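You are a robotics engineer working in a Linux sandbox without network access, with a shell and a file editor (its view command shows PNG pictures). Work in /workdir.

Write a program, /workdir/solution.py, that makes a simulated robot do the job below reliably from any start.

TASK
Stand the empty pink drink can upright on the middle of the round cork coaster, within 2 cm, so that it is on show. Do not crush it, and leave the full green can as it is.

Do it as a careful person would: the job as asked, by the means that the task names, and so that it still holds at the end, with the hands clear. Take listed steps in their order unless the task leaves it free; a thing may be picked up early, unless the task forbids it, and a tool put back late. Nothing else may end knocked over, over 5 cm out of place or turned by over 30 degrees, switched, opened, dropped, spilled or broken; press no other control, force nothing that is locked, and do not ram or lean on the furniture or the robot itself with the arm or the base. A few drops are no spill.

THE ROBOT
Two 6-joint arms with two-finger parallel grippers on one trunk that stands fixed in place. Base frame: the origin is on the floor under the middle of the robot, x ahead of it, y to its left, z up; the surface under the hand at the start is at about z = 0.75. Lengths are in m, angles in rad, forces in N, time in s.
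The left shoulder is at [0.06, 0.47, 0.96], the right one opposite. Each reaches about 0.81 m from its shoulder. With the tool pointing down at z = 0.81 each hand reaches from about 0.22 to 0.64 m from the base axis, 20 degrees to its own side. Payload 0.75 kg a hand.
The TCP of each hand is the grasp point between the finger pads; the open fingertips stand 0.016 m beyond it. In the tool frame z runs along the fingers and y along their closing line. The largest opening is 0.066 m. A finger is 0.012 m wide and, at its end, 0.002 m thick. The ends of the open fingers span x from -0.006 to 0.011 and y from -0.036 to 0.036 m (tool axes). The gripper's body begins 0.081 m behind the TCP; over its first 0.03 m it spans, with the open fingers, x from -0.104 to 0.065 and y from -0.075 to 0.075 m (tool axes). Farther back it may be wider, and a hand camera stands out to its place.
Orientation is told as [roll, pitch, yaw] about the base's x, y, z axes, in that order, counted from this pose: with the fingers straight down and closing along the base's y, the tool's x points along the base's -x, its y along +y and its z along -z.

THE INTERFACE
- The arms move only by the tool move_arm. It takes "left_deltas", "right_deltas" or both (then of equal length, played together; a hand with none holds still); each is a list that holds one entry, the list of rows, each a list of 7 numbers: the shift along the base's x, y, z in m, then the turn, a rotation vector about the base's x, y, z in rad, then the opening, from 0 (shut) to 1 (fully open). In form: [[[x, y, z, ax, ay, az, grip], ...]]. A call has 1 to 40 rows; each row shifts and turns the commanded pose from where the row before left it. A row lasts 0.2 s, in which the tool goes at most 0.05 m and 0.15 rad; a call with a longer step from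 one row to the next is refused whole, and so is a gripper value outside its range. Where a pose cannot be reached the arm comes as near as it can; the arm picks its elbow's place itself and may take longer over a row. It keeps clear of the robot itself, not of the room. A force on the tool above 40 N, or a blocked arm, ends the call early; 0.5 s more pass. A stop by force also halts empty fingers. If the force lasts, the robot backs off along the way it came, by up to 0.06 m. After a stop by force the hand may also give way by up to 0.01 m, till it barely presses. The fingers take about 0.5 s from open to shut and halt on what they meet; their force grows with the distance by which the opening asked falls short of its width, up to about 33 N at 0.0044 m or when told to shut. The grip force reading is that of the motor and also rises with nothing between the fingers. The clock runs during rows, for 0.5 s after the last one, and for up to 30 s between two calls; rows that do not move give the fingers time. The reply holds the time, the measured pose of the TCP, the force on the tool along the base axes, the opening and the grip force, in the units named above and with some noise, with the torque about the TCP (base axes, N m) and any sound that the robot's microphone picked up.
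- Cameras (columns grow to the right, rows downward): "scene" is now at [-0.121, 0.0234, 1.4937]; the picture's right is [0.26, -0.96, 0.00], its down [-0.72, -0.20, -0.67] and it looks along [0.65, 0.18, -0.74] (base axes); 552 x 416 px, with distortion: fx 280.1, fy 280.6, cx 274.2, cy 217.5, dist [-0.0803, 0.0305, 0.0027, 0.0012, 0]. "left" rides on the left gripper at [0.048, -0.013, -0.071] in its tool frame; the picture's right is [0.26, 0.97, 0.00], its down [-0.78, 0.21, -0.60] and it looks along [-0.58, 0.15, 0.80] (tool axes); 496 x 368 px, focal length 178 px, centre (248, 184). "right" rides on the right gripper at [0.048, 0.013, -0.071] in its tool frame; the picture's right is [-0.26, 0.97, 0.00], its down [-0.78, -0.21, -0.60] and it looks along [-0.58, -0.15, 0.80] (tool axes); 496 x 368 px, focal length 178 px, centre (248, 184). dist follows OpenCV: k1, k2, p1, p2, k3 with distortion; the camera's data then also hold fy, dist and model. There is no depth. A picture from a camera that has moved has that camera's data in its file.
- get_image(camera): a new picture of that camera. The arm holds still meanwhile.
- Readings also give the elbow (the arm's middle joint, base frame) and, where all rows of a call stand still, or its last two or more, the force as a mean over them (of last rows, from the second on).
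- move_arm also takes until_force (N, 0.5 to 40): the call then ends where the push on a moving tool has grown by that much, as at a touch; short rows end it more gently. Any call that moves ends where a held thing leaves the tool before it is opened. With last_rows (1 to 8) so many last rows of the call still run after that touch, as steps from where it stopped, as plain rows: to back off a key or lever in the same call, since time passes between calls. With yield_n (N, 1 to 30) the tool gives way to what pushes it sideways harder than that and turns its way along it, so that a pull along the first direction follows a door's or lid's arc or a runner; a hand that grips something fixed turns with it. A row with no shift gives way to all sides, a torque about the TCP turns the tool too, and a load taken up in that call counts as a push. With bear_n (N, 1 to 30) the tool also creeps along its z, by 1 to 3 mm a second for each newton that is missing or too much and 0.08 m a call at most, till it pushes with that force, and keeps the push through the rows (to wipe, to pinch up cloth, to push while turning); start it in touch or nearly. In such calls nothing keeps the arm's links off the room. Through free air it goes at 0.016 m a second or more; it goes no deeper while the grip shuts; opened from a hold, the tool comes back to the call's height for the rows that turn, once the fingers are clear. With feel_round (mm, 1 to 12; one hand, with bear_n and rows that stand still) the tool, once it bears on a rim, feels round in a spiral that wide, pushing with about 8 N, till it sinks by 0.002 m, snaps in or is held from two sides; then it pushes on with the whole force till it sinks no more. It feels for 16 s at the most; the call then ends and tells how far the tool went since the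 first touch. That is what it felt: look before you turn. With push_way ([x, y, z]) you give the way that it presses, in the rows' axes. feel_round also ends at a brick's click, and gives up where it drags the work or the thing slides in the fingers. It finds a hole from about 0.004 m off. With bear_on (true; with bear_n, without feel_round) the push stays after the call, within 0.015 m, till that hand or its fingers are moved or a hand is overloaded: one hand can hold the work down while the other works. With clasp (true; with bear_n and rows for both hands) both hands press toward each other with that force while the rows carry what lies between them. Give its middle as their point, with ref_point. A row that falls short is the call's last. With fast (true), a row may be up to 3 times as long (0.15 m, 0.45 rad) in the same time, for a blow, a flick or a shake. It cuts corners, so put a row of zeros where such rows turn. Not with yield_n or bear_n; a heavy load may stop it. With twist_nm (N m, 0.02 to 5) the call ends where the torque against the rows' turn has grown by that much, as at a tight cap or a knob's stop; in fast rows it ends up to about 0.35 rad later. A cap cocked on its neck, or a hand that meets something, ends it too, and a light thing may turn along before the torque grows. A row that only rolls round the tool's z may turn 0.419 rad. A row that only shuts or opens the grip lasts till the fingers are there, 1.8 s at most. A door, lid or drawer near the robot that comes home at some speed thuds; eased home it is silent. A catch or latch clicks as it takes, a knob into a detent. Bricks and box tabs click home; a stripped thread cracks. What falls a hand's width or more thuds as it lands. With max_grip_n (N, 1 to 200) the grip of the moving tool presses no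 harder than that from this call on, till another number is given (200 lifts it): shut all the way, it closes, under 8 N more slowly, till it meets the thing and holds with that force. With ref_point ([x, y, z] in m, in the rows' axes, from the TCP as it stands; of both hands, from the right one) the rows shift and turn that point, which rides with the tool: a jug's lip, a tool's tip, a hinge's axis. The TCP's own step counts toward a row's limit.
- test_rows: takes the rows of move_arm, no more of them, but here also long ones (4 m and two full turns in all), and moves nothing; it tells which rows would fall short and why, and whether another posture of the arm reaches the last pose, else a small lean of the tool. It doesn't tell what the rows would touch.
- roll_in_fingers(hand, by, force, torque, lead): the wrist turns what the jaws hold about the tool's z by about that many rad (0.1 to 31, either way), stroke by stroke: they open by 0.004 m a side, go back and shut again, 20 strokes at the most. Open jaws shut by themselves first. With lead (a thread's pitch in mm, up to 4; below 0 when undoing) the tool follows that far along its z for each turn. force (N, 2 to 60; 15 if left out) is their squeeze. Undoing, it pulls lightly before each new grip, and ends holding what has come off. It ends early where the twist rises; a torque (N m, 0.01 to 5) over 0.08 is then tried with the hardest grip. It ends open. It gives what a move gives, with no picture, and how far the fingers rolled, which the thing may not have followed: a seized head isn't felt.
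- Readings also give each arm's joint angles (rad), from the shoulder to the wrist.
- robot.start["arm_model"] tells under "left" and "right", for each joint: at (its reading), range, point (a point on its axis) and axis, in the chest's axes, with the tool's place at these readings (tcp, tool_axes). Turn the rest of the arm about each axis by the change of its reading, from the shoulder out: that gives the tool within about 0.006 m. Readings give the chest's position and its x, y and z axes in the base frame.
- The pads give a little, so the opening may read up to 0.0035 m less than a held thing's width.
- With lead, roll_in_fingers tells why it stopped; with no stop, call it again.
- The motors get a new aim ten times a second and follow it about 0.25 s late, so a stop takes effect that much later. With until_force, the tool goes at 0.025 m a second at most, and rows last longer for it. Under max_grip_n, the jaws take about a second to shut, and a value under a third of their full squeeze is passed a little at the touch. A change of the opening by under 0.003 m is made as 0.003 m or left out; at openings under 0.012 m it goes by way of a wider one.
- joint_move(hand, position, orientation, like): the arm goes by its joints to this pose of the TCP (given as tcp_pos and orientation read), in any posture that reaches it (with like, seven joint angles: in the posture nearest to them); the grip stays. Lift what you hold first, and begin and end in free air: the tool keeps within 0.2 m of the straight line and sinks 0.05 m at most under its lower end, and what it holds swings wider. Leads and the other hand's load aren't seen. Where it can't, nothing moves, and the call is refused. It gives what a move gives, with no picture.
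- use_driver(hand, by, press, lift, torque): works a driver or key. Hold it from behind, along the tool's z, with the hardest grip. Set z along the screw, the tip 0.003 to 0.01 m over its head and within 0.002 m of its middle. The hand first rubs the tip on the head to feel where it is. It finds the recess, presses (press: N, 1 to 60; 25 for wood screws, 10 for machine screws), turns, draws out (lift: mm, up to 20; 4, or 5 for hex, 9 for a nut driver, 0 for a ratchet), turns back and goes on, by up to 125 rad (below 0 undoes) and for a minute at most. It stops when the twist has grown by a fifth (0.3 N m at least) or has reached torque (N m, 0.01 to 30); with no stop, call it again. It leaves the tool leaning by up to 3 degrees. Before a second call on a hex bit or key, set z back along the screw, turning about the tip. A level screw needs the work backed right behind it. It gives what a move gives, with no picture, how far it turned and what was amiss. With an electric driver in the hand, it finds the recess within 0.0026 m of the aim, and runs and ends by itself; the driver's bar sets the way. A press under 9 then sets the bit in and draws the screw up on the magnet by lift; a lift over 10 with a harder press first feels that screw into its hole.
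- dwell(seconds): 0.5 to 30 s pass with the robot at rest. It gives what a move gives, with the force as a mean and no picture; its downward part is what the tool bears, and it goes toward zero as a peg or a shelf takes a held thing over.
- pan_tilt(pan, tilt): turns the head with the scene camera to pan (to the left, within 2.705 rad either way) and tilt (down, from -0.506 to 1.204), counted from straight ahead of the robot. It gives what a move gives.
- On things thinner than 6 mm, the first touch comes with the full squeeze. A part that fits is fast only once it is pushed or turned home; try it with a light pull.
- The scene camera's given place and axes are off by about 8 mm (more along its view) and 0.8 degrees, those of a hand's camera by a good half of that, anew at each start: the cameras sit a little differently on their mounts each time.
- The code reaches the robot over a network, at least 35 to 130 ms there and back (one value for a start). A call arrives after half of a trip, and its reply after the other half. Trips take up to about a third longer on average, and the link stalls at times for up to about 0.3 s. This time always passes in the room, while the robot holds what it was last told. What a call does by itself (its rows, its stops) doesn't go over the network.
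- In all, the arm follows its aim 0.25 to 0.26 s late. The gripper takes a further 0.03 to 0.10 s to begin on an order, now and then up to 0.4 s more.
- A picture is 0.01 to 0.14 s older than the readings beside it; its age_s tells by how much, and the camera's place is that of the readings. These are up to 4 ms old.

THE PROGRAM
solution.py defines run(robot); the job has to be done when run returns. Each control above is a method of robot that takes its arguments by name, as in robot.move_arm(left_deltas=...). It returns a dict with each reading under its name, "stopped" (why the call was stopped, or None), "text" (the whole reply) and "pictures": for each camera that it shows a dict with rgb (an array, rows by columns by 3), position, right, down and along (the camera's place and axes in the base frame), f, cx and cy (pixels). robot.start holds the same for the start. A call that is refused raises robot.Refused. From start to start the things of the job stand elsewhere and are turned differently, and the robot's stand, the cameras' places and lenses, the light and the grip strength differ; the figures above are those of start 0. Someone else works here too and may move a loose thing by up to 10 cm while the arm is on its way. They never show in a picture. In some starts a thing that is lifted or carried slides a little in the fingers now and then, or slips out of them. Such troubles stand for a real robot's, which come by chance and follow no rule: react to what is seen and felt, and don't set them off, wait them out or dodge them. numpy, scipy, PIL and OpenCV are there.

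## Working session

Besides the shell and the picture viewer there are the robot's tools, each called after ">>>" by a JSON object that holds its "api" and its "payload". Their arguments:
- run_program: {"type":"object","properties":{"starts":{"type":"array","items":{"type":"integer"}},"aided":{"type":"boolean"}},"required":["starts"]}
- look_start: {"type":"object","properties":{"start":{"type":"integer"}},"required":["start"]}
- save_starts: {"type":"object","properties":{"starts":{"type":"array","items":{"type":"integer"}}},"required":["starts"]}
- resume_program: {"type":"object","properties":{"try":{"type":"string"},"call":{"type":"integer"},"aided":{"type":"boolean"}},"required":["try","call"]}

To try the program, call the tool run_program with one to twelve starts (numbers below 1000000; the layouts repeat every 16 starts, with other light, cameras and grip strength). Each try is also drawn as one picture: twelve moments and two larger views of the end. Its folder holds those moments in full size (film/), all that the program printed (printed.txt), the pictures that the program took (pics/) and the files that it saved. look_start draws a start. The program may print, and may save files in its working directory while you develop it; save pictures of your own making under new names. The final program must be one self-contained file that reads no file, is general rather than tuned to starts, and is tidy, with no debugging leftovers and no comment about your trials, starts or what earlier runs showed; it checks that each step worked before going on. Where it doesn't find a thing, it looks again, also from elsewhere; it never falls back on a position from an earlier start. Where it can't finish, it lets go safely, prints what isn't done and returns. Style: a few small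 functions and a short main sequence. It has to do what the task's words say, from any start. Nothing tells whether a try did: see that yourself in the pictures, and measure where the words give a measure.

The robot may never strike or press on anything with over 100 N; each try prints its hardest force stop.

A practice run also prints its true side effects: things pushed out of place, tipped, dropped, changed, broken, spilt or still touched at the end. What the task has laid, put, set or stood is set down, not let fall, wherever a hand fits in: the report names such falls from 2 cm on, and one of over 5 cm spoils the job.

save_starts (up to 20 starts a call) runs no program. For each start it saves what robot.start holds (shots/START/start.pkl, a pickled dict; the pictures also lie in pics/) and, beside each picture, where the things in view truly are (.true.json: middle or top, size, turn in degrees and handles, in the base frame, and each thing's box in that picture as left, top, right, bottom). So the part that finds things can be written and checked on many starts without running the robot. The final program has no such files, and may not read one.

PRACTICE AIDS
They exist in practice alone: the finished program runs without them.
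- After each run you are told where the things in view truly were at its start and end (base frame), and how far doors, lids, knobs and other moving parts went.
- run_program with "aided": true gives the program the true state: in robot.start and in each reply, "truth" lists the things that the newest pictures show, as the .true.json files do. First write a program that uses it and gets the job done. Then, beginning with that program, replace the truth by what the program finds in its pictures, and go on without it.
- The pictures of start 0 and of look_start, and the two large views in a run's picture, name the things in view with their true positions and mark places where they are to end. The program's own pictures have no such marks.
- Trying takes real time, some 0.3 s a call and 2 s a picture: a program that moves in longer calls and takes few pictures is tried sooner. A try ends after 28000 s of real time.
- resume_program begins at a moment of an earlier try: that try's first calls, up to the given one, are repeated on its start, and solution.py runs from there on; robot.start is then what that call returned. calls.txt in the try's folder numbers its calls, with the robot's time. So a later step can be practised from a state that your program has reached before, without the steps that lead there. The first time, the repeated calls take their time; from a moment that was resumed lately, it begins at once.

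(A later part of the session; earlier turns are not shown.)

View /tmp/a.png

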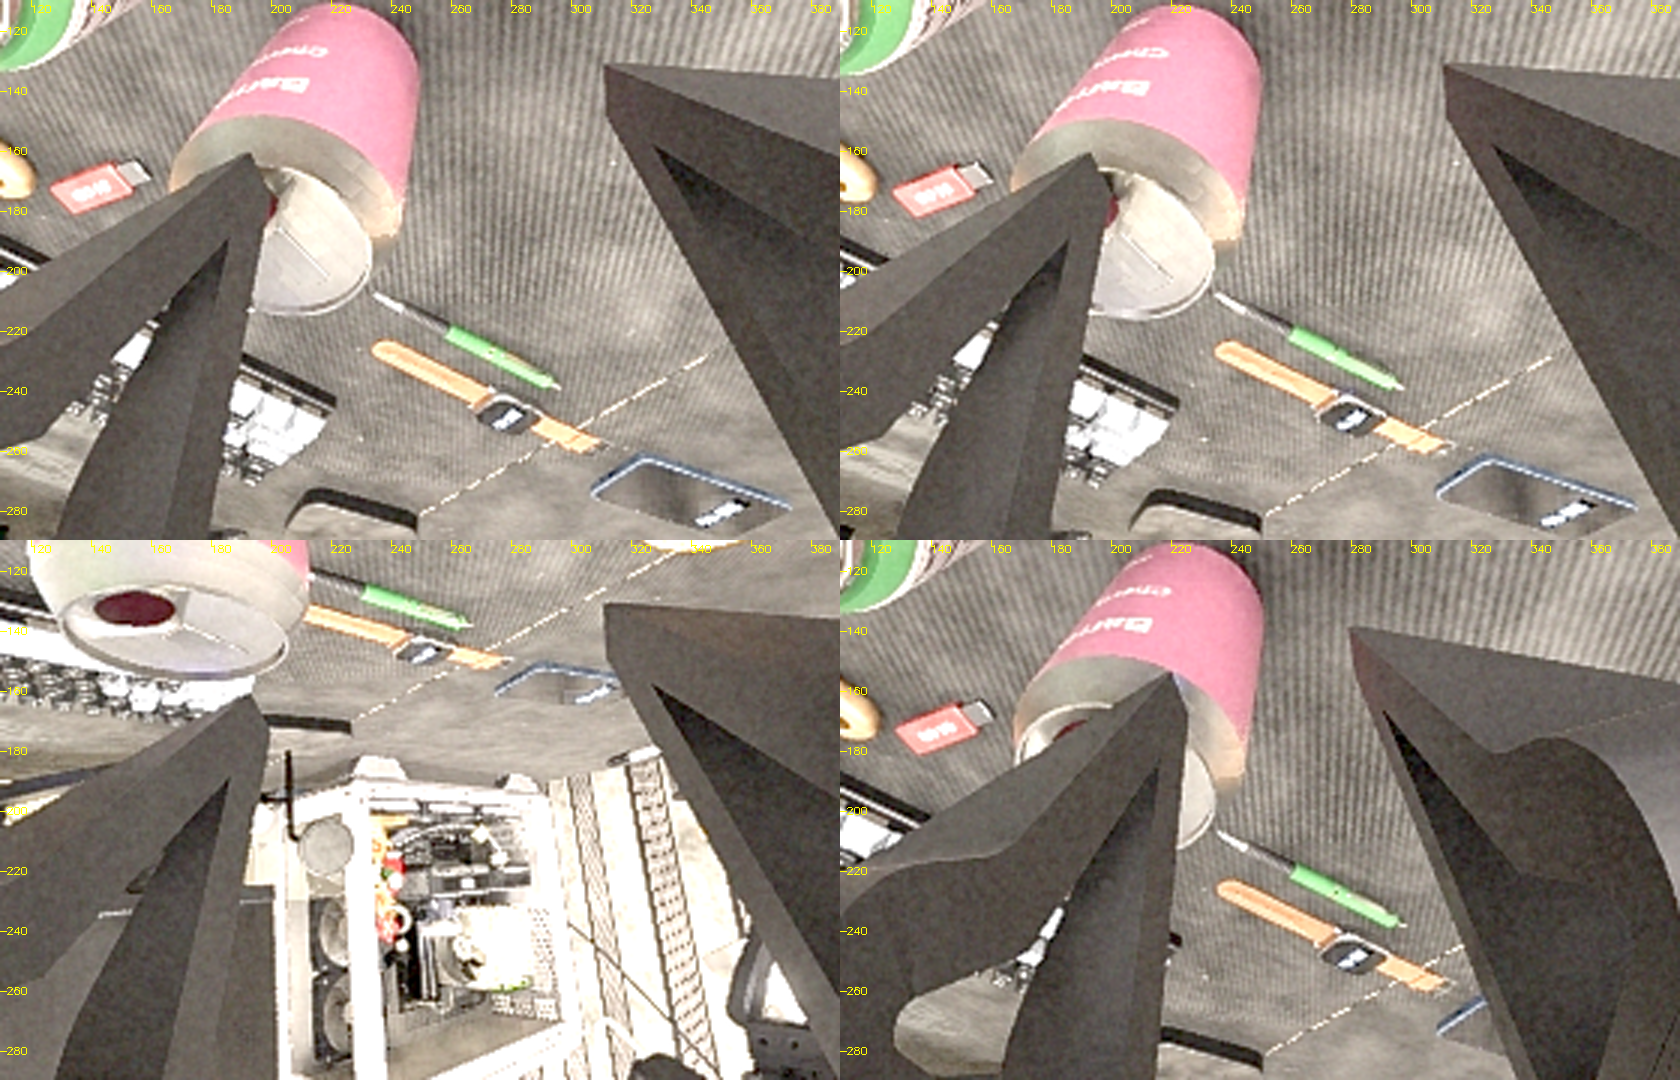

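```bash
cd /workdir; python3 - <<'E'
import json
for s in [9,1]:
  for t in json.load(open(f'shots/{s}/pics/000_left.true.json'))['things']:
    if 'lamp' in t['name'] or 'pot' in t['name']: print(t)
E
cat > dev/fingerfit.py <<'E'
import pickle,json,numpy as np,cv2,glob
from scipy.spatial.transform import Rotation as Rot
from scipy.optimize import least_squares
from scipy.ndimage import map_coordinates, gaussian_filter
np.set_printoptions(precision=4,suppress=True,linewidth=200)
def mount(h):
    s=1 if h=='right' else -1
    al=np.array([-0.577,-0.1528*s,0.8023]);al/=np.linalg.norm(al)
    r=np.array([-0.256*s,0.9667,0]);r-=al*(r@al);r/=np.linalg.norm(r)
    return np.array([0.048,0.0128*s,-0.0705]),np.array([r,np.cross(al,r),al])
def proj(P,h,e):
    p,A=mount(h); c=(P-p-e[:3])@A.T; c=Rot.from_rotvec(e[3:]).apply(c)
    return 177.9*c[:,:2]/c[:,2:]+[247.5,183.5]
def verts(m,s,g):
    V=np.array([[m[0],m[1],m[2]],[m[3],m[4],m[5]],[m[0]+m[6],m[1]+m[7],m[2]-0.03],[m[3]+m[8],m[4]+m[9],m[5]-0.04]])
    V[:,1]=(V[:,1]+g/2)*s
    return V  # A,B,C,D
def segs(m,g,n=(14,5,16)):
    P=[];Q=[]
    for s in (1,-1):
        A,B,C,D=verts(m,s,g)
        for (a,b),k in zip([(C,A),(A,B),(B,D)],n):
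            t=((np.arange(k)+0.5)/k)[:,None]
            if k==5: t=0.2+0.6*t
            P.append(a+t*(b-a));Q.append(a+(t+0.01*s)*(b-a))
    return np.vstack(P),np.vstack(Q)
def pn(m,g,h,e):
    P,Q=segs(m,g);u=proj(P,h,e);t=proj(Q,h,e)-u;t/=np.linalg.norm(t,axis=1)[:,None]
    return u,np.c_[-t[:,1],t[:,0]]
def samp(im,u): return map_coordinates(im,[u[...,1],u[...,0]],order=1,mode='nearest')
def edges(im,u,n,w):
    d=np.arange(-w,w+.01,0.25);pts=u[:,None]+d[:,None]*n[:,None]
    g=samp(im,pts+n[:,None]*0.75)-samp(im,pts-n[:,None]*0.75)
    k=g.argmax(1);return u+d[k][:,None]*n,g.max(1)
if __name__=='__main__':
    # seed from hand-picked pixels
    def res(x):
        m=x[:10];e=np.r_[x[10:13],0,0,0];r=[]
        for g,s,A,B,C,D in [(.0661,1,(311.5,131),(311.5,148),(389,135.5),(389,288)),(.0661,-1,(193,160.5),(199,175),(110,226),(179,289)),(.0329,1,(280,138.5),(281,155),(389,157),(341,289)),(.0329,-1,(221,153.5),(225,168),(125,215),(215,289))]:
            u=proj(verts(m,s,g),'right',e);r+=[*(u[0]-A),*(u[1]-B)]
            for a,b,q in[(u[0],u[2],C),(u[1],u[3],D)]:
                t=(b-a)/np.linalg.norm(b-a);r.append(t[0]*(q[1]-a[1])-t[1]*(q[0]-a[0]))
        return np.r_[r,e[:3]/0.003]
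    o=least_squares(res,[0.006,0,0.016,-0.006,0,0.016,0.003,0.015,-0.005,0,0,0,0],x_scale=0.001);m=o.x[:10];print(o.x,o.fun.round(1))
    data=[]
    for d in sorted(glob.glob('shots/*'),key=lambda p:int(p[6:])):
        st=pickle.load(open(d+'/start.pkl','rb'))
        for h in['right','left']: data.append([d,h,[(0.066,st['pictures'][h]['rgb'])]])
    data[0][2]+=[(g,cv2.imread(f'runs/002_start0/pics/{f}_right.png')) for g,f in[(.0661,'008'),(.0529,'010'),(.0329,'012'),(.0659,'034')]]
    for d in data: d[2]=[(g,gaussian_filter(i.astype(float).mean(2),0.7)) for g,i in d[2]]
    E=[]
    ax=np.arange(-.012,.0121,.0015)
    for d,h,ims in data:
        g,im=ims[0];L=np.log(im+10);P,Q=segs(m,g);p,A=mount(h)
        _,n=pn(m,g,h,np.zeros(6))
        G=np.stack(np.meshgrid(ax,ax,ax),-1).reshape(-1,3)
        c=(P[None]-p-G[:,None])@A.T;u=177.9*c[...,:2]/c[...,2:]+[247.5,183.5]
        sc=np.clip(samp(L,u+2*n)-samp(L,u-2*n),-.3,.3).mean(1)
        E.append(np.r_[G[sc.argmax()],0,0,0])
    E=np.array(E)
    for it,w in enumerate([4,3,2,2]):
        obs=[]
        for i,(d,h,ims) in enumerate(data):
            for g,im in ims:
                u,n=pn(m,g,h,E[i]);q,s=edges(im,u,n,w);obs.append((i,h,g,q,n,s>2))
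        def res(x):
            m=x[:10];E=x[10:].reshape(-1,6)
            return np.concatenate([((proj(segs(m,g)[0],h,E[i])-q)*n).sum(1)*ok*2 for i,h,g,q,n,ok in obs]+[(E/[.003,.003,.003,.006,.006,.006]).ravel()*0.5])
        from scipy.sparse import lil_matrix
        x0=np.r_[m,E.ravel()];S=lil_matrix((len(res(x0)),len(x0)))
        for k,o in enumerate(obs): S[k*70:k*70+70,:10]=1;S[k*70:k*70+70,10+6*o[0]:16+6*o[0]]=1
        for j in range(E.size): S[len(obs)*70+j,10+j]=1
        o=least_squares(res,x0,x_scale=0.001,loss='soft_l1',jac_sparsity=S,max_nfev=40);m=o.x[:10];E=o.x[10:].reshape(-1,6)
        print(m,np.median(abs(o.fun[:len(obs)*70]))/2)
    print(verts(m,1,0)); print('mean',E.mean(0),'sd',E.std(0)); 
    for k,ob in enumerate(obs): print(data[ob[0]][0],ob[1],(E[ob[0]]*1e3).round(1),(np.sqrt(np.mean(o.fun[k*70:k*70+70]**2))/2).round(2))
    pickle.dump((m,E),open('dev/finger.pkl','wb'))
E
python3 dev/fingerfit.py
```

```text
{'name': 'pen pot', 'centre': [0.578, 0.535, 0.799], 'size': [0.08, 0.08, 0.098], 'yaw': -90.0, 'tilt': 0, 'foot_top_z': [0.75, 0.848], 'box': [308, 163, 362, 224]}
{'name': 'desk lamp', 'centre': [0.496, 0.642, 0.955], 'size': [0.153, 0.336, 0.41], 'yaw': 85.0, 'tilt': 0, 'foot_top_z': [0.75, 1.16], 'box': [376, 68, 496, 157]}
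{'name': 'desk lamp', 'centre': [0.546, 0.642, 0.955], 'size': [0.153, 0.336, 0.41], 'yaw': 85.0, 'tilt': 0, 'foot_top_z': [0.75, 1.16], 'box': [309, 155, 455, 368]}
{'name': 'pen pot', 'centre': [0.628, 0.535, 0.799], 'size': [0.08, 0.08, 0.098], 'yaw': -90.0, 'tilt': 0, 'foot_top_z': [0.75, 0.848], 'box': [260, 211, 297, 261]}
[ 0.0067  0.0009  0.0216 -0.0012 -0.0003  0.0173 -0.0458  0.1405 -0.02    0.0063  0.     -0.0027 -0.    ] [-0.5 -0.1  0.3  0.2 -4.9  1.3 -0.1 -0.7 -0.3 -0.7 -4.4  1.2 -0.2  0.  -0.   0.3  4.2 -0.9 -1.4 -0.2  0.3  0.1  5.  -0.5  0.  -0.9 -0. ]
[ 0.0074  0.0007  0.0189 -0.0027  0.0002  0.0172 -0.0388  0.1224 -0.0135  0.0035] 0.23685944290120609
[ 0.0074  0.0008  0.0188 -0.0023  0.0001  0.017  -0.0349  0.1132 -0.0138  0.0037] 0.22089449823650797
[ 0.0073  0.0008  0.0189 -0.0022  0.0001  0.017  -0.0318  0.1061 -0.014   0.0037] 0.2219096088615218
[ 0.0073  0.0008  0.0188 -0.0022  0.0001  0.0171 -0.0361  0.1178 -0.0141  0.0038] 0.235985663183599
[[ 0.0073  0.0008  0.0188]
 [-0.0022  0.0001  0.0171]
 [-0.0288  0.1185 -0.0112]
 [-0.0164  0.0039 -0.0229]]
mean [-0.0001 -0.0004 -0.     -0.0002 -0.0059  0.002 ] sd [0.0039 0.0036 0.0044 0.0125 0.0205 0.0078]
shots/0 right [ -1.   -0.2  -2.7  -4.8  25.6 -10.6] 0.75
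shots/0 right [ -1.   -0.2  -2.7  -4.8  25.6 -10.6] 0.64
shots/0 right [ -1.   -0.2  -2.7  -4.8  25.6 -10.6] 0.67
shots/0 right [ -1.   -0.2  -2.7  -4.8  25.6 -10.6] 0.69
shots/0 right [ -1.   -0.2  -2.7  -4.8  25.6 -10.6] 0.71
shots/0 left [ -3.2  -0.7  -0.4  -0.1 -14.6   5.2] 0.7
shots/1 right [  0.4  -5.3  -2.7 -21.4 -15.5  13.9] 0.74
shots/1 left [ -1.9  -4.9  -2.4   4.8 -21.4  15.2] 0.73
shots/2 right [  4.8  -1.3   4.2  -1.4 -48.6   3.9] 0.78
shots/2 left [ 3.3 -2.7  0.9 24.8  0.4 14.9] 0.84
shots/3 right [  1.2   5.5   2.4 -15.9   5.3   6.1] 1.01
shots/3 left [-6.6  2.3  5.6  8.8  7.1 -1.3] 0.79
shots/4 right [ -1.6   5.1   3.9 -19.6  16.2 -11. ] 0.88
shots/4 left [ -2.8  -4.1   7.2  -9.2 -16.3   9.5] 0.69
shots/5 right [ 4.2  1.  -7.6 -9.8 -6.2 -0.6] 0.66
shots/5 left [-4.8  0.9  5.2 19.5 -8.8  9. ] 0.53
shots/6 right [-3.   0.4 -2.2  6.3 11.9 -8.8] 0.7
shots/6 left [ -0.3  -7.3   1.4 -12.7 -33.6  18.6] 0.86
shots/7 right [-4.4  1.6  2.4 12.9 -3.9 -2.6] 0.67
shots/7 left [  0.5  -4.8  -4.1  -3.3 -31.3   6.7] 0.61
shots/8 right [  5.9  -0.3  -7.9 -16.4   0.1   2. ] 0.78
shots/8 left [  0.8   3.9  -6.2   4.2 -15.4  -1.4] 0.98
shots/9 right [  5.7  -3.   -0.7   8.9 -45.5   6.4] 0.91
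shots/9 left [  2.3   1.1  -1.1  -6.8 -19.1   1.7] 0.59
shots/10 right [-2.6  1.5 -6.4 -2.  -2.7 -1.9] 0.65
shots/10 left [  6.    4.2  -4.    0.1  22.6 -10.3] 0.7
shots/11 right [-9.  -2.4  4.  13.1 -5.6  1. ] 0.53
shots/11 left [  1.2  -4.7  -6.8  -9.4 -35.3   6.9] 0.49
shots/12 right [ -1.3   3.    1.9 -19.   28.5   1.2] 0.84
shots/12 left [ -4.7  -3.8  10.4   2.1 -18.3   7.4] 0.47
shots/13 right [  2.    5.3  -2.8 -17.2  25.4  -7.2] 0.88
shots/13 left [ 0.9 -0.   0.4  2.4 -7.2  6. ] 0.59
shots/14 right [ -5.6   0.    3.2  10.8 -13.6  -7.1] 0.87
shots/14 left [ 5.4  1.2 -0.1  9.7 -1.5 -0.7] 0.82
shots/15 right [ 1.6 -7.9  4.4 23.4 -0.3 -5.7] 0.75
shots/15 left [ 4.8  3.7  0.4 11.  33.9 -2.6] 0.89
```

```bash
cd /workdir; python3 - <<'E'
import re
s=open('dev/fingerfit.py').read()
s=s.replace("def verts(m,s,g):\n","def verts(m,s,g):\n    m=m[:10] if s>0 else m[10:20]\n")
s=s.replace("m=x[:10];e=np.r_[x[10:13],0,0,0]","m=x[:20];e=np.r_[x[20:23],0,0,0]")
s=s.replace("return np.r_[r,e[:3]/0.003]","return np.r_[r,e[:3]/0.003,(m[:6]-m[10:16])/0.002,(m[6:10]-m[16:])/0.1]")
s=s.replace("[0.006,0,0.016,-0.006,0,0.016,0.003,0.015,-0.005,0,0,0,0],x_scale=0.001);m=o.x[:10]","[0.006,0,0.016,-0.006,0,0.016,0.003,0.015,-0.005,0]*2+[0,0,0],x_scale=0.001);m=o.x[:20]")
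s=s.replace("m=x[:10];E=x[10:]","m=x[:20];E=x[20:]").replace(":10]=1;S[k*70:k*70+70,10+6*o[0]:16+6*o[0]]",":20]=1;S[k*70:k*70+70,20+6*o[0]:26+6*o[0]]").replace("+j,10+j]","+j,20+j]").replace("m=o.x[:10];E=o.x[10:]","m=o.x[:20];E=o.x[20:]")
s=s.replace("print(verts(m,1,0));","print(verts(m,1,0),verts(m,-1,0));")
s+='''
    T=[]
    for i in [0,1,6,7]:
        d,h,ims=data[i];g,im=ims[0];im=cv2.cvtColor((255*np.clip(im/110,0,1)**.6).astype(np.uint8),cv2.COLOR_GRAY2BGR);im=cv2.resize(im,None,fx=2,fy=2)
        for u in proj(segs(m,g)[0],h,E[i]): cv2.circle(im,tuple((u*2+.5).round().astype(int).tolist()),1,(0,0,255),-1)
        T.append(im[180:,80:-80])
    cv2.imwrite('/tmp/a.png',np.vstack([np.hstack(T[:2]),np.hstack(T[2:])]))
'''
open('dev/fingerfit.py','w').write(s)
E
python3 dev/fingerfit.py | head -32
```

```text
[ 0.0059  0.0016  0.0231 -0.0016  0.0001  0.0184  0.0074  0.0108 -0.0226  0.0071  0.0055  0.0011  0.0236 -0.0019 -0.      0.0183 -0.0663  0.1979 -0.0158  0.0043  0.     -0.0024 -0.    ] [-0.4 -0.  -0.   0.  -0.   0.   0.9 -0.4 -0.1 -0.5 -4.4  0.   0.4  0.   0.   0.   0.  -0.  -1.   0.3  0.1  0.5  4.4 -0.   0.  -0.8 -0.   0.2  0.2 -0.2  0.1  0.1  0.1  0.7 -1.9 -0.1  0. ]
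[ 0.0065  0.0007  0.0203 -0.0029 -0.0001  0.0179  0.0065  0.0129 -0.0141  0.0039  0.0084  0.0002  0.0164 -0.0015  0.      0.0154 -0.0868  0.2474 -0.0132  0.0032] 0.17499017496212915
[ 0.0068  0.0006  0.0198 -0.0027 -0.0001  0.0178  0.0065  0.0128 -0.0147  0.0042  0.0083  0.0004  0.0167 -0.0017  0.0001  0.0159 -0.0999  0.2792 -0.0132  0.0033] 0.16446865448791237
[ 0.007   0.0005  0.0194 -0.0025 -0.0001  0.0174  0.0065  0.0125 -0.0148  0.0042  0.008   0.0008  0.0179 -0.0021  0.0003  0.0167 -0.1076  0.2979 -0.0133  0.0033] 0.1659888574979627
[ 0.0068  0.0007  0.0198 -0.0027 -0.0001  0.0178  0.0066  0.0124 -0.0149  0.0043  0.0084  0.0005  0.0169 -0.0018  0.0001  0.0161 -0.1081  0.2976 -0.0134  0.0033] 0.156425405748374
[[ 0.0068  0.0007  0.0198]
 [-0.0027 -0.0001  0.0178]
 [ 0.0134  0.0131 -0.0102]
 [-0.0175  0.0042 -0.0222]] [[ 0.0084 -0.0005  0.0169]
 [-0.0018 -0.0001  0.0161]
 [-0.0997 -0.298  -0.0131]
 [-0.0151 -0.0034 -0.0239]]
mean [-0.0001 -0.      0.      0.0001 -0.0009  0.0013] sd [0.0039 0.0032 0.0044 0.0085 0.0178 0.0054]
shots/0 right [ 0.1 -1.4 -2.5  3.1 15.2 -2. ] 0.58
shots/0 right [ 0.1 -1.4 -2.5  3.1 15.2 -2. ] 0.68
shots/0 right [ 0.1 -1.4 -2.5  3.1 15.2 -2. ] 0.68
shots/0 right [ 0.1 -1.4 -2.5  3.1 15.2 -2. ] 0.48
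shots/0 right [ 0.1 -1.4 -2.5  3.1 15.2 -2. ] 0.6
shots/0 left [ -3.7  -0.5  -0.   -4.2 -10.8   4.8] 0.56
shots/1 right [ 0.5  0.4 -2.   1.7 37.2 -5.1] 0.6
shots/1 left [ -3.2  -5.4  -1.7  -8.1 -28.   13.1] 0.57
shots/2 right [  5.3  -1.4   3.4  10.4 -48.6   6.4] 0.8
shots/2 left [ 0.7 -2.1 -0.5 -0.9  4.1  5.3] 0.62
shots/3 right [ 1.2  7.6  2.  -1.1 26.2 -3.4] 0.48
shots/3 left [-7.6  1.   6.4 -3.6 -5.5  4.1] 0.51
shots/4 right [ -0.4   5.8   4.    1.2  23.  -10.5] 0.37
shots/4 left [ -3.2  -2.9   7.1 -14.2  -0.8   6.1] 0.73
shots/5 right [ 4.8  2.3 -7.3  2.2  6.3 -3.2] 0.51
shots/5 left [-5.1  1.6  5.2 13.3  0.8  7. ] 0.39
shots/6 right [ -2.4  -2.6  -3.    3.3 -13.3  -0.1] 0.61
shots/6 left [ 1.1 -2.8  1.  -8.4 14.4  6.1] 0.39
shots/7 right [-4.2  0.6  1.9  9.7 -9.6  1. ] 0.52
```

View /tmp/a.png

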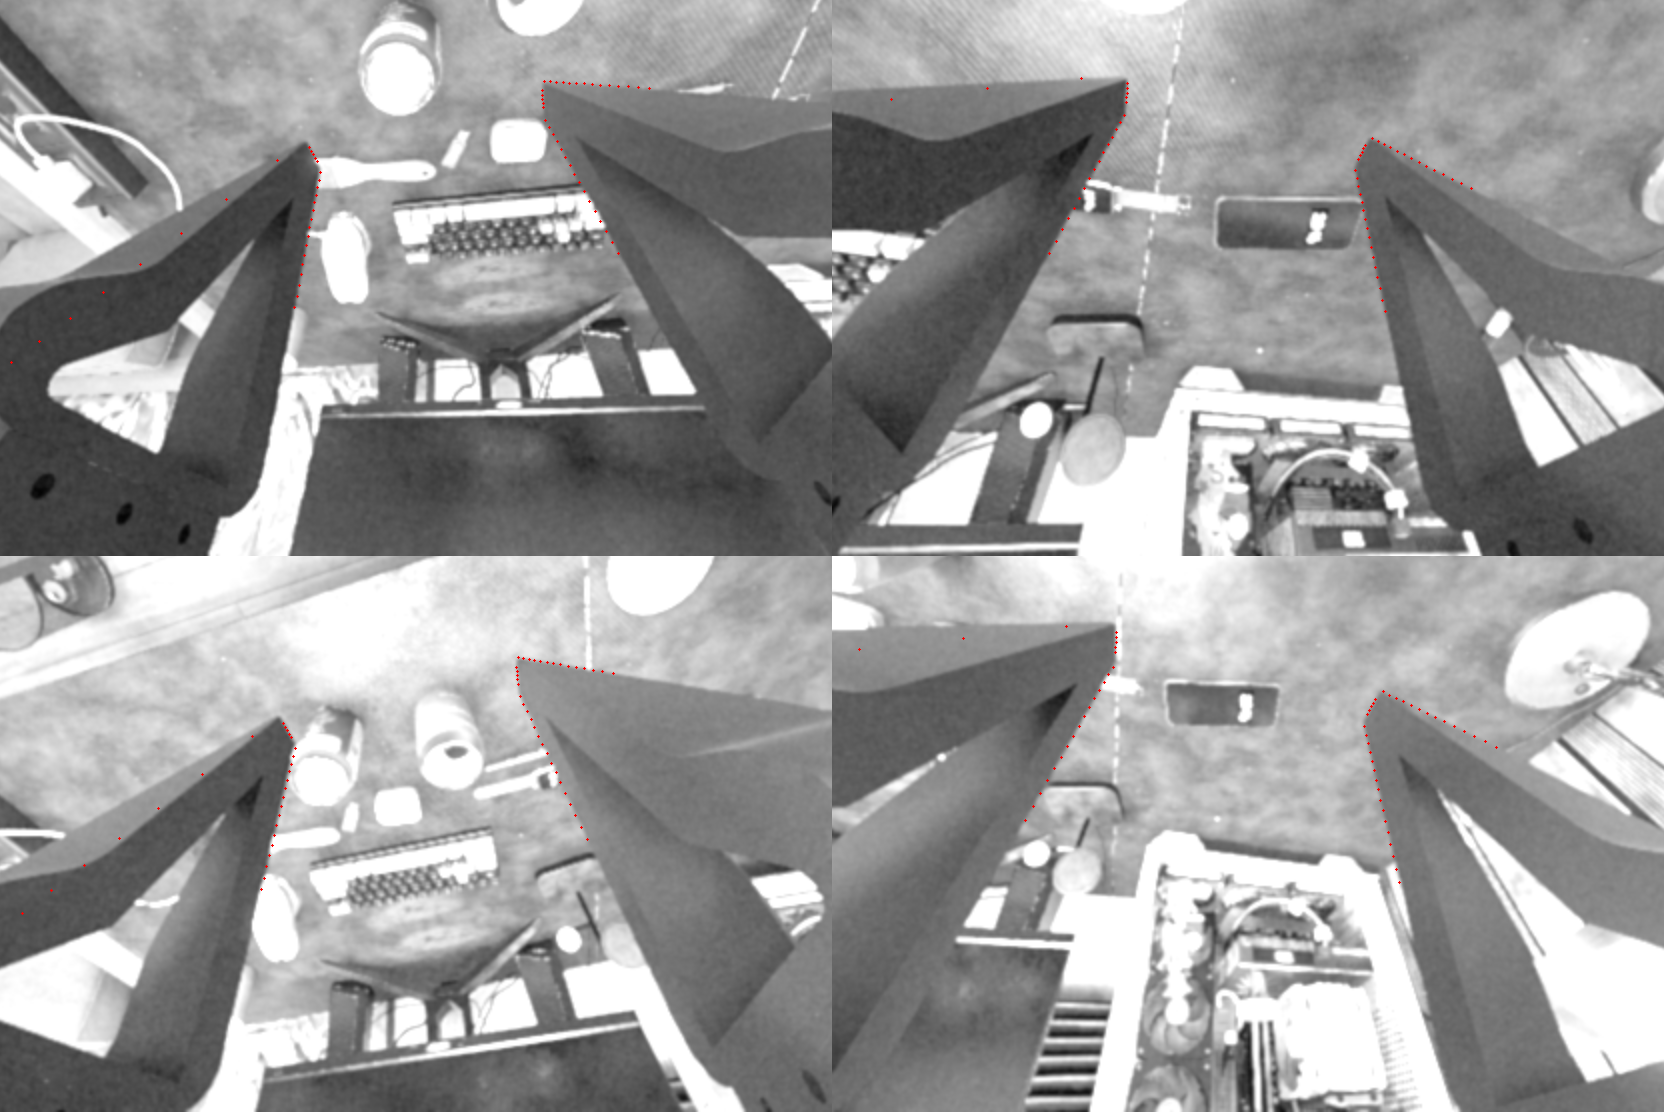

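```bash
cd /workdir; python3 - <<'E'
s=open('dev/fingerfit.py').read()
s=s.replace("m=m[:10] if s>0 else m[10:20]","m=m[:10]")
s=s.replace("print(o.x,o.fun.round(1))","m=np.array([0.0075,0.0007,0.0185,-0.0022,0,0.017,0.0066,0.0124,-0.0145,0.004]*2)")
s=s.replace("    V[:,1]=","    V[2]=V[0]+1.25*(V[2]-V[0]);V[3]=V[1]+1.4*(V[3]-V[1])\n    V[:,1]=")
s=s.replace("[.003,.003,.003,.006,.006,.006]).ravel()*0.5","[.004,.004,.004,.005,.005,.005]).ravel()").replace("[4,3,2,2]","[4,3,2,2,1.5]")
s=s.replace("T.append(im[180:,80:-80])","T.append(im[220:680,180:-180])")
open('dev/fingerfit.py','w').write(s)
E
python3 dev/fingerfit.py | head -34
```

```text
[ 0.0066  0.0011  0.0192 -0.003   0.0004  0.0176  0.0067  0.0116 -0.0137  0.0036  0.0075  0.0007  0.0185 -0.0022  0.      0.017   0.0066  0.0124 -0.0145  0.004 ] 0.16522759796517203
[ 0.0068  0.0009  0.0188 -0.0028  0.0002  0.0171  0.0068  0.0114 -0.0136  0.0036  0.0075  0.0007  0.0185 -0.0022  0.      0.017   0.0066  0.0124 -0.0145  0.004 ] 0.17548427737974776
[ 0.0068  0.0009  0.0187 -0.0028  0.0002  0.0171  0.0067  0.0116 -0.0137  0.0037  0.0075  0.0007  0.0185 -0.0022  0.      0.017   0.0066  0.0124 -0.0145  0.004 ] 0.19465913578251903
[ 0.0068  0.0009  0.0189 -0.0028  0.0003  0.0171  0.0067  0.0116 -0.0137  0.0037  0.0075  0.0007  0.0185 -0.0022  0.      0.017   0.0066  0.0124 -0.0145  0.004 ] 0.20727010954992867
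[ 0.0069  0.0009  0.0187 -0.0028  0.0002  0.0171  0.0066  0.0118 -0.0137  0.0037  0.0075  0.0007  0.0185 -0.0022  0.      0.017   0.0066  0.0124 -0.0145  0.004 ] 0.20448944395910656
[[ 0.0069  0.0009  0.0187]
 [-0.0028  0.0002  0.0171]
 [ 0.0152  0.0156 -0.0188]
 [-0.0221  0.0054 -0.0389]] [[ 0.0069 -0.0009  0.0187]
 [-0.0028 -0.0002  0.0171]
 [ 0.0152 -0.0156 -0.0188]
 [-0.0221 -0.0054 -0.0389]]
mean [-0.0002  0.0005  0.0001  0.0017  0.0012 -0.0011] sd [0.004  0.0031 0.005  0.0109 0.0093 0.0059]
shots/0 right [-0.2 -2.7 -3.  -0.  -0.4 -1.6] 0.46
shots/0 right [-0.2 -2.7 -3.  -0.  -0.4 -1.6] 0.38
shots/0 right [-0.2 -2.7 -3.  -0.  -0.4 -1.6] 0.29
shots/0 right [-0.2 -2.7 -3.  -0.  -0.4 -1.6] 0.53
shots/0 right [-0.2 -2.7 -3.  -0.  -0.4 -1.6] 0.47
shots/0 left [-3.2  1.  -0.8 -4.1  1.2 -0.5] 0.35
shots/1 right [ 0.6 -2.7 -2.7 -0.4  4.  -2.3] 0.4
shots/1 left [-2.1 -3.  -2.9 -7.2 -5.6  6.5] 0.42
shots/2 right [  2.8   3.7   4.2  -3.1   0.4 -12.8] 0.36
shots/2 left [ 0.4 -3.  -1.2 -0.7 -7.   2. ] 0.53
shots/3 right [ 1.1  5.7  1.4 -3.7  3.8 -1.4] 0.33
shots/3 left [-7.2  1.4  5.7  1.5 -3.4  2.8] 0.4
shots/4 right [-0.6  3.8  3.4 -2.  -1.4 -8.5] 0.38
shots/4 left [-2.7 -3.2  6.4 -5.6 -4.1  6. ] 0.51
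shots/5 right [ 4.4  1.6 -7.5  0.4 -2.9 -4.4] 0.32
shots/5 left [-5.2  2.3  4.3 11.6  4.8  5.1] 0.42
shots/6 right [-3.2 -0.6 -2.7  0.5  2.5 -6. ] 0.27
shots/6 left [ 1.  -4.1  0.2 -2.7  1.8 10.3] 0.28
shots/7 right [-5.1  1.9  2.2  5.1  1.  -3.4] 0.52
shots/7 left [ 1.4 -2.1 -4.9  3.1 -3.5  0.3] 0.32
shots/8 right [ 5.9  0.6 -8.  -8.   5.6 -4.6] 0.38
```

View /tmp/a.png

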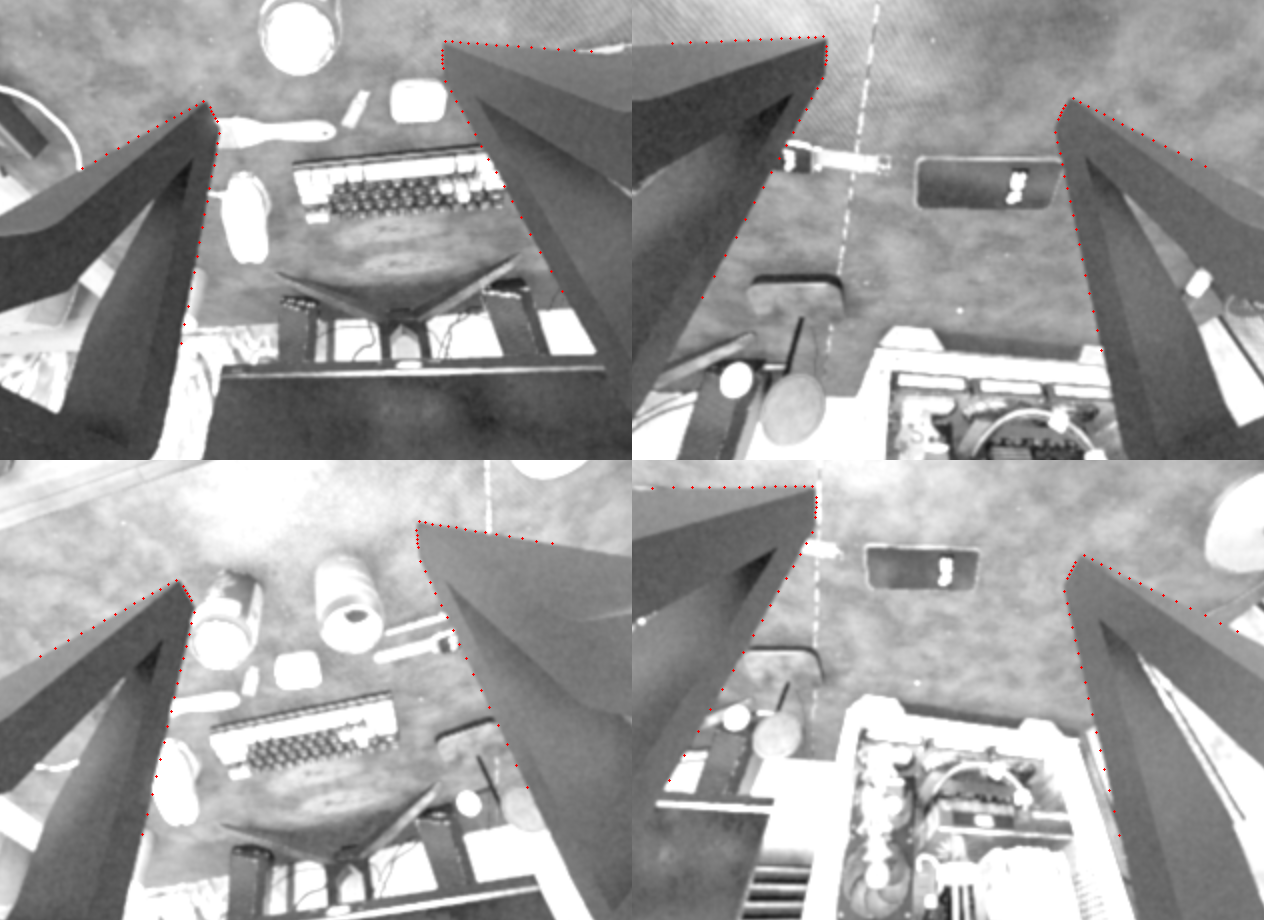

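```bash
cd /workdir; cat > dev/canfit.py <<'E'
import pickle,json,numpy as np,cv2,glob
from scipy.optimize import least_squares
from scipy.ndimage import map_coordinates, gaussian_filter
np.set_printoptions(precision=4,suppress=True,linewidth=200)
def samp(im,u): return map_coordinates(im,[u[...,1],u[...,0]],order=1,mode='nearest')
def proj(c,P):
    q=(P-np.array(c['position']))@np.array([c['right'],c['down'],c['along']]).T
    return c['f']*q[...,:2]/q[...,2:]+[c['cx']-.5,c['cy']-.5]
def frame(c,x):
    a=np.array([x[3],x[4],1]);a/=np.linalg.norm(a);e=np.array(c['position'])-x[:3];e-=a*(e@a);d=np.linalg.norm(e);e/=d
    return a,e,np.cross(a,e),d
def outl(c,x,r=.033):
    a,e,f,d=frame(c,x);ph=np.arccos(min(r/d,.99));t=np.linspace(-.95,.95,20);o=np.ones(20)
    th=np.array([t,o,-t,-o])*ph;L=x[5]
    z=np.array([o,-t,-o,t])*L/2-L/2
    return x[:3]+r*(np.cos(th)[...,None]*e+np.sin(th)[...,None]*f)+z[...,None]*a
def fit(c,img,fn,x0,sig,ws,thr,sgn=1):
    x=x0.copy()
    for w in ws:
        u=proj(c,fn(x));t=np.gradient(u,axis=1);t/=np.linalg.norm(t,axis=2)[...,None];n=sgn*np.stack([-t[...,1],t[...,0]],-1).reshape(-1,2);u=u.reshape(-1,2)
        d=np.arange(-w,w+.01,.2);p=u[:,None]+d[:,None]*n[:,None];g=samp(img,p-n[:,None])-samp(img,p+n[:,None]);q=u+d[g.argmax(1)][:,None]*n
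        ok=(g.max(1)>thr)&(q>2).all(1)&(q<[493,365]).all(1)
        o=least_squares(lambda x:np.r_[((proj(c,fn(x)).reshape(-1,2)-q)*n).sum(1)[ok]*2,(x-x0)/sig],x,x_scale=sig,loss='cauchy' if w<5 else 'soft_l1');x=o.x
    return x,ok.mean(),np.median(abs(o.fun[:ok.sum()]))/2
if __name__=='__main__':
  T=[]
  L=[(f'shots/{s}/pics/000_{h}',None) for s,h in [(2,'right'),(3,'left'),(14,'left'),(13,'right'),(10,'right'),(0,'right'),(3,'right'),(5,'right')]]+[('runs/002_start0/pics/034_right',[.435,-.151,.807])]
  for f,p in L:
    c=json.load(open(f+'.json'));bgr=cv2.imread(f+'.png');im=bgr.astype(float)
    if p is None: p=[t['centre'] for t in json.load(open(f+'.true.json'))['things'] if t['name']=='empty drink can'][0]
    pk=gaussian_filter(im[...,0]+im[...,2]-2*im[...,1],0.7)
    x0=np.array([p[0],p[1],.851,0,0,.095])
    x,k,e=fit(c,pk,lambda x:outl(c,x),x0,np.array([.02,.02,.02,.07,.07,.02]),[14,10,6,4,2,2],8,-1)
    a,e1,e2,d=frame(c,x);th=np.linspace(0,2*np.pi,60)
    ring=lambda y:(x[:3]+a*y[0]+y[1]*(np.cos(th)[:,None]*e1+np.sin(th)[:,None]*e2))[None]
    y,k2,er2=fit(c,gaussian_filter(im.mean(2),.6),ring,np.array([.014,.027]),np.array([.01,.01]),[4,3,2,1.5],8,-1)
    print(f,x-[p[0],p[1],.75,0,0,0],round(k,2),round(e,2),'rim',y,round(k2,2),round(er2,2))
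    u=np.vstack([proj(c,outl(c,x)).reshape(-1,2),proj(c,ring(y))[0]]);m=(u.max(0)+u.min(0))/2;h=np.ptp(u,axis=0).max()/2+6;s=400/(2*h)
    t=cv2.warpAffine(bgr,np.array([[s,0,200-s*m[0]],[0,s,200-s*m[1]]]),(400,400),flags=cv2.INTER_CUBIC)
    for q in (u-m)*s+200: cv2.circle(t,(int(round(q[0])),int(round(q[1]))),1,(0,255,0),-1)
    T.append(t)
  cv2.imwrite('/tmp/a.png',np.vstack([np.hstack(T[i:i+3]) for i in (0,3,6)]))
E
python3 dev/canfit.py
```

```text
shots/2/pics/000_right [ 0.0032 -0.0152  0.108   0.0173  0.0319  0.1019] 0.89 0.19 rim [0.0125 0.0234] 0.62 0.81
shots/3/pics/000_left [-0.0239 -0.0064  0.1203  0.0599  0.0761  0.0985] 0.94 0.17 rim [0.0178 0.0267] 0.43 0.64
shots/14/pics/000_left [0.0121 0.005  0.103  0.0099 0.0277 0.1002] 0.92 0.18 rim [0.0124 0.0239] 0.52 0.3
shots/13/pics/000_right [-0.0179 -0.0074  0.1078  0.0117 -0.0263  0.112 ] 0.9 0.21 rim [0.0083 0.0173] 0.53 0.51
shots/10/pics/000_right [-0.0067  0.0026  0.097  -0.0552 -0.0314  0.1054] 0.9 0.19 rim [0.0086 0.0165] 0.65 0.28
shots/0/pics/000_right [-0.0123  0.0099  0.115   0.0456 -0.0632  0.1069] 0.82 0.2 rim [0.0164 0.0263] 0.35 0.5
shots/3/pics/000_right [ 0.0203 -0.0176  0.112  -0.0651  0.0708  0.0973] 0.91 0.21 rim [0.022  0.0298] 0.4 0.5
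shots/5/pics/000_right [ 0.0055  0.008   0.1081 -0.1214  0.0176  0.1131] 0.9 0.19 rim [0.0263 0.0278] 0.57 0.35
runs/002_start0/pics/034_right [ 0.003  -0.0133  0.0936  0.0454 -0.0461  0.0974] 0.81 0.22 rim [0.0122 0.0262] 0.87 0.46
```

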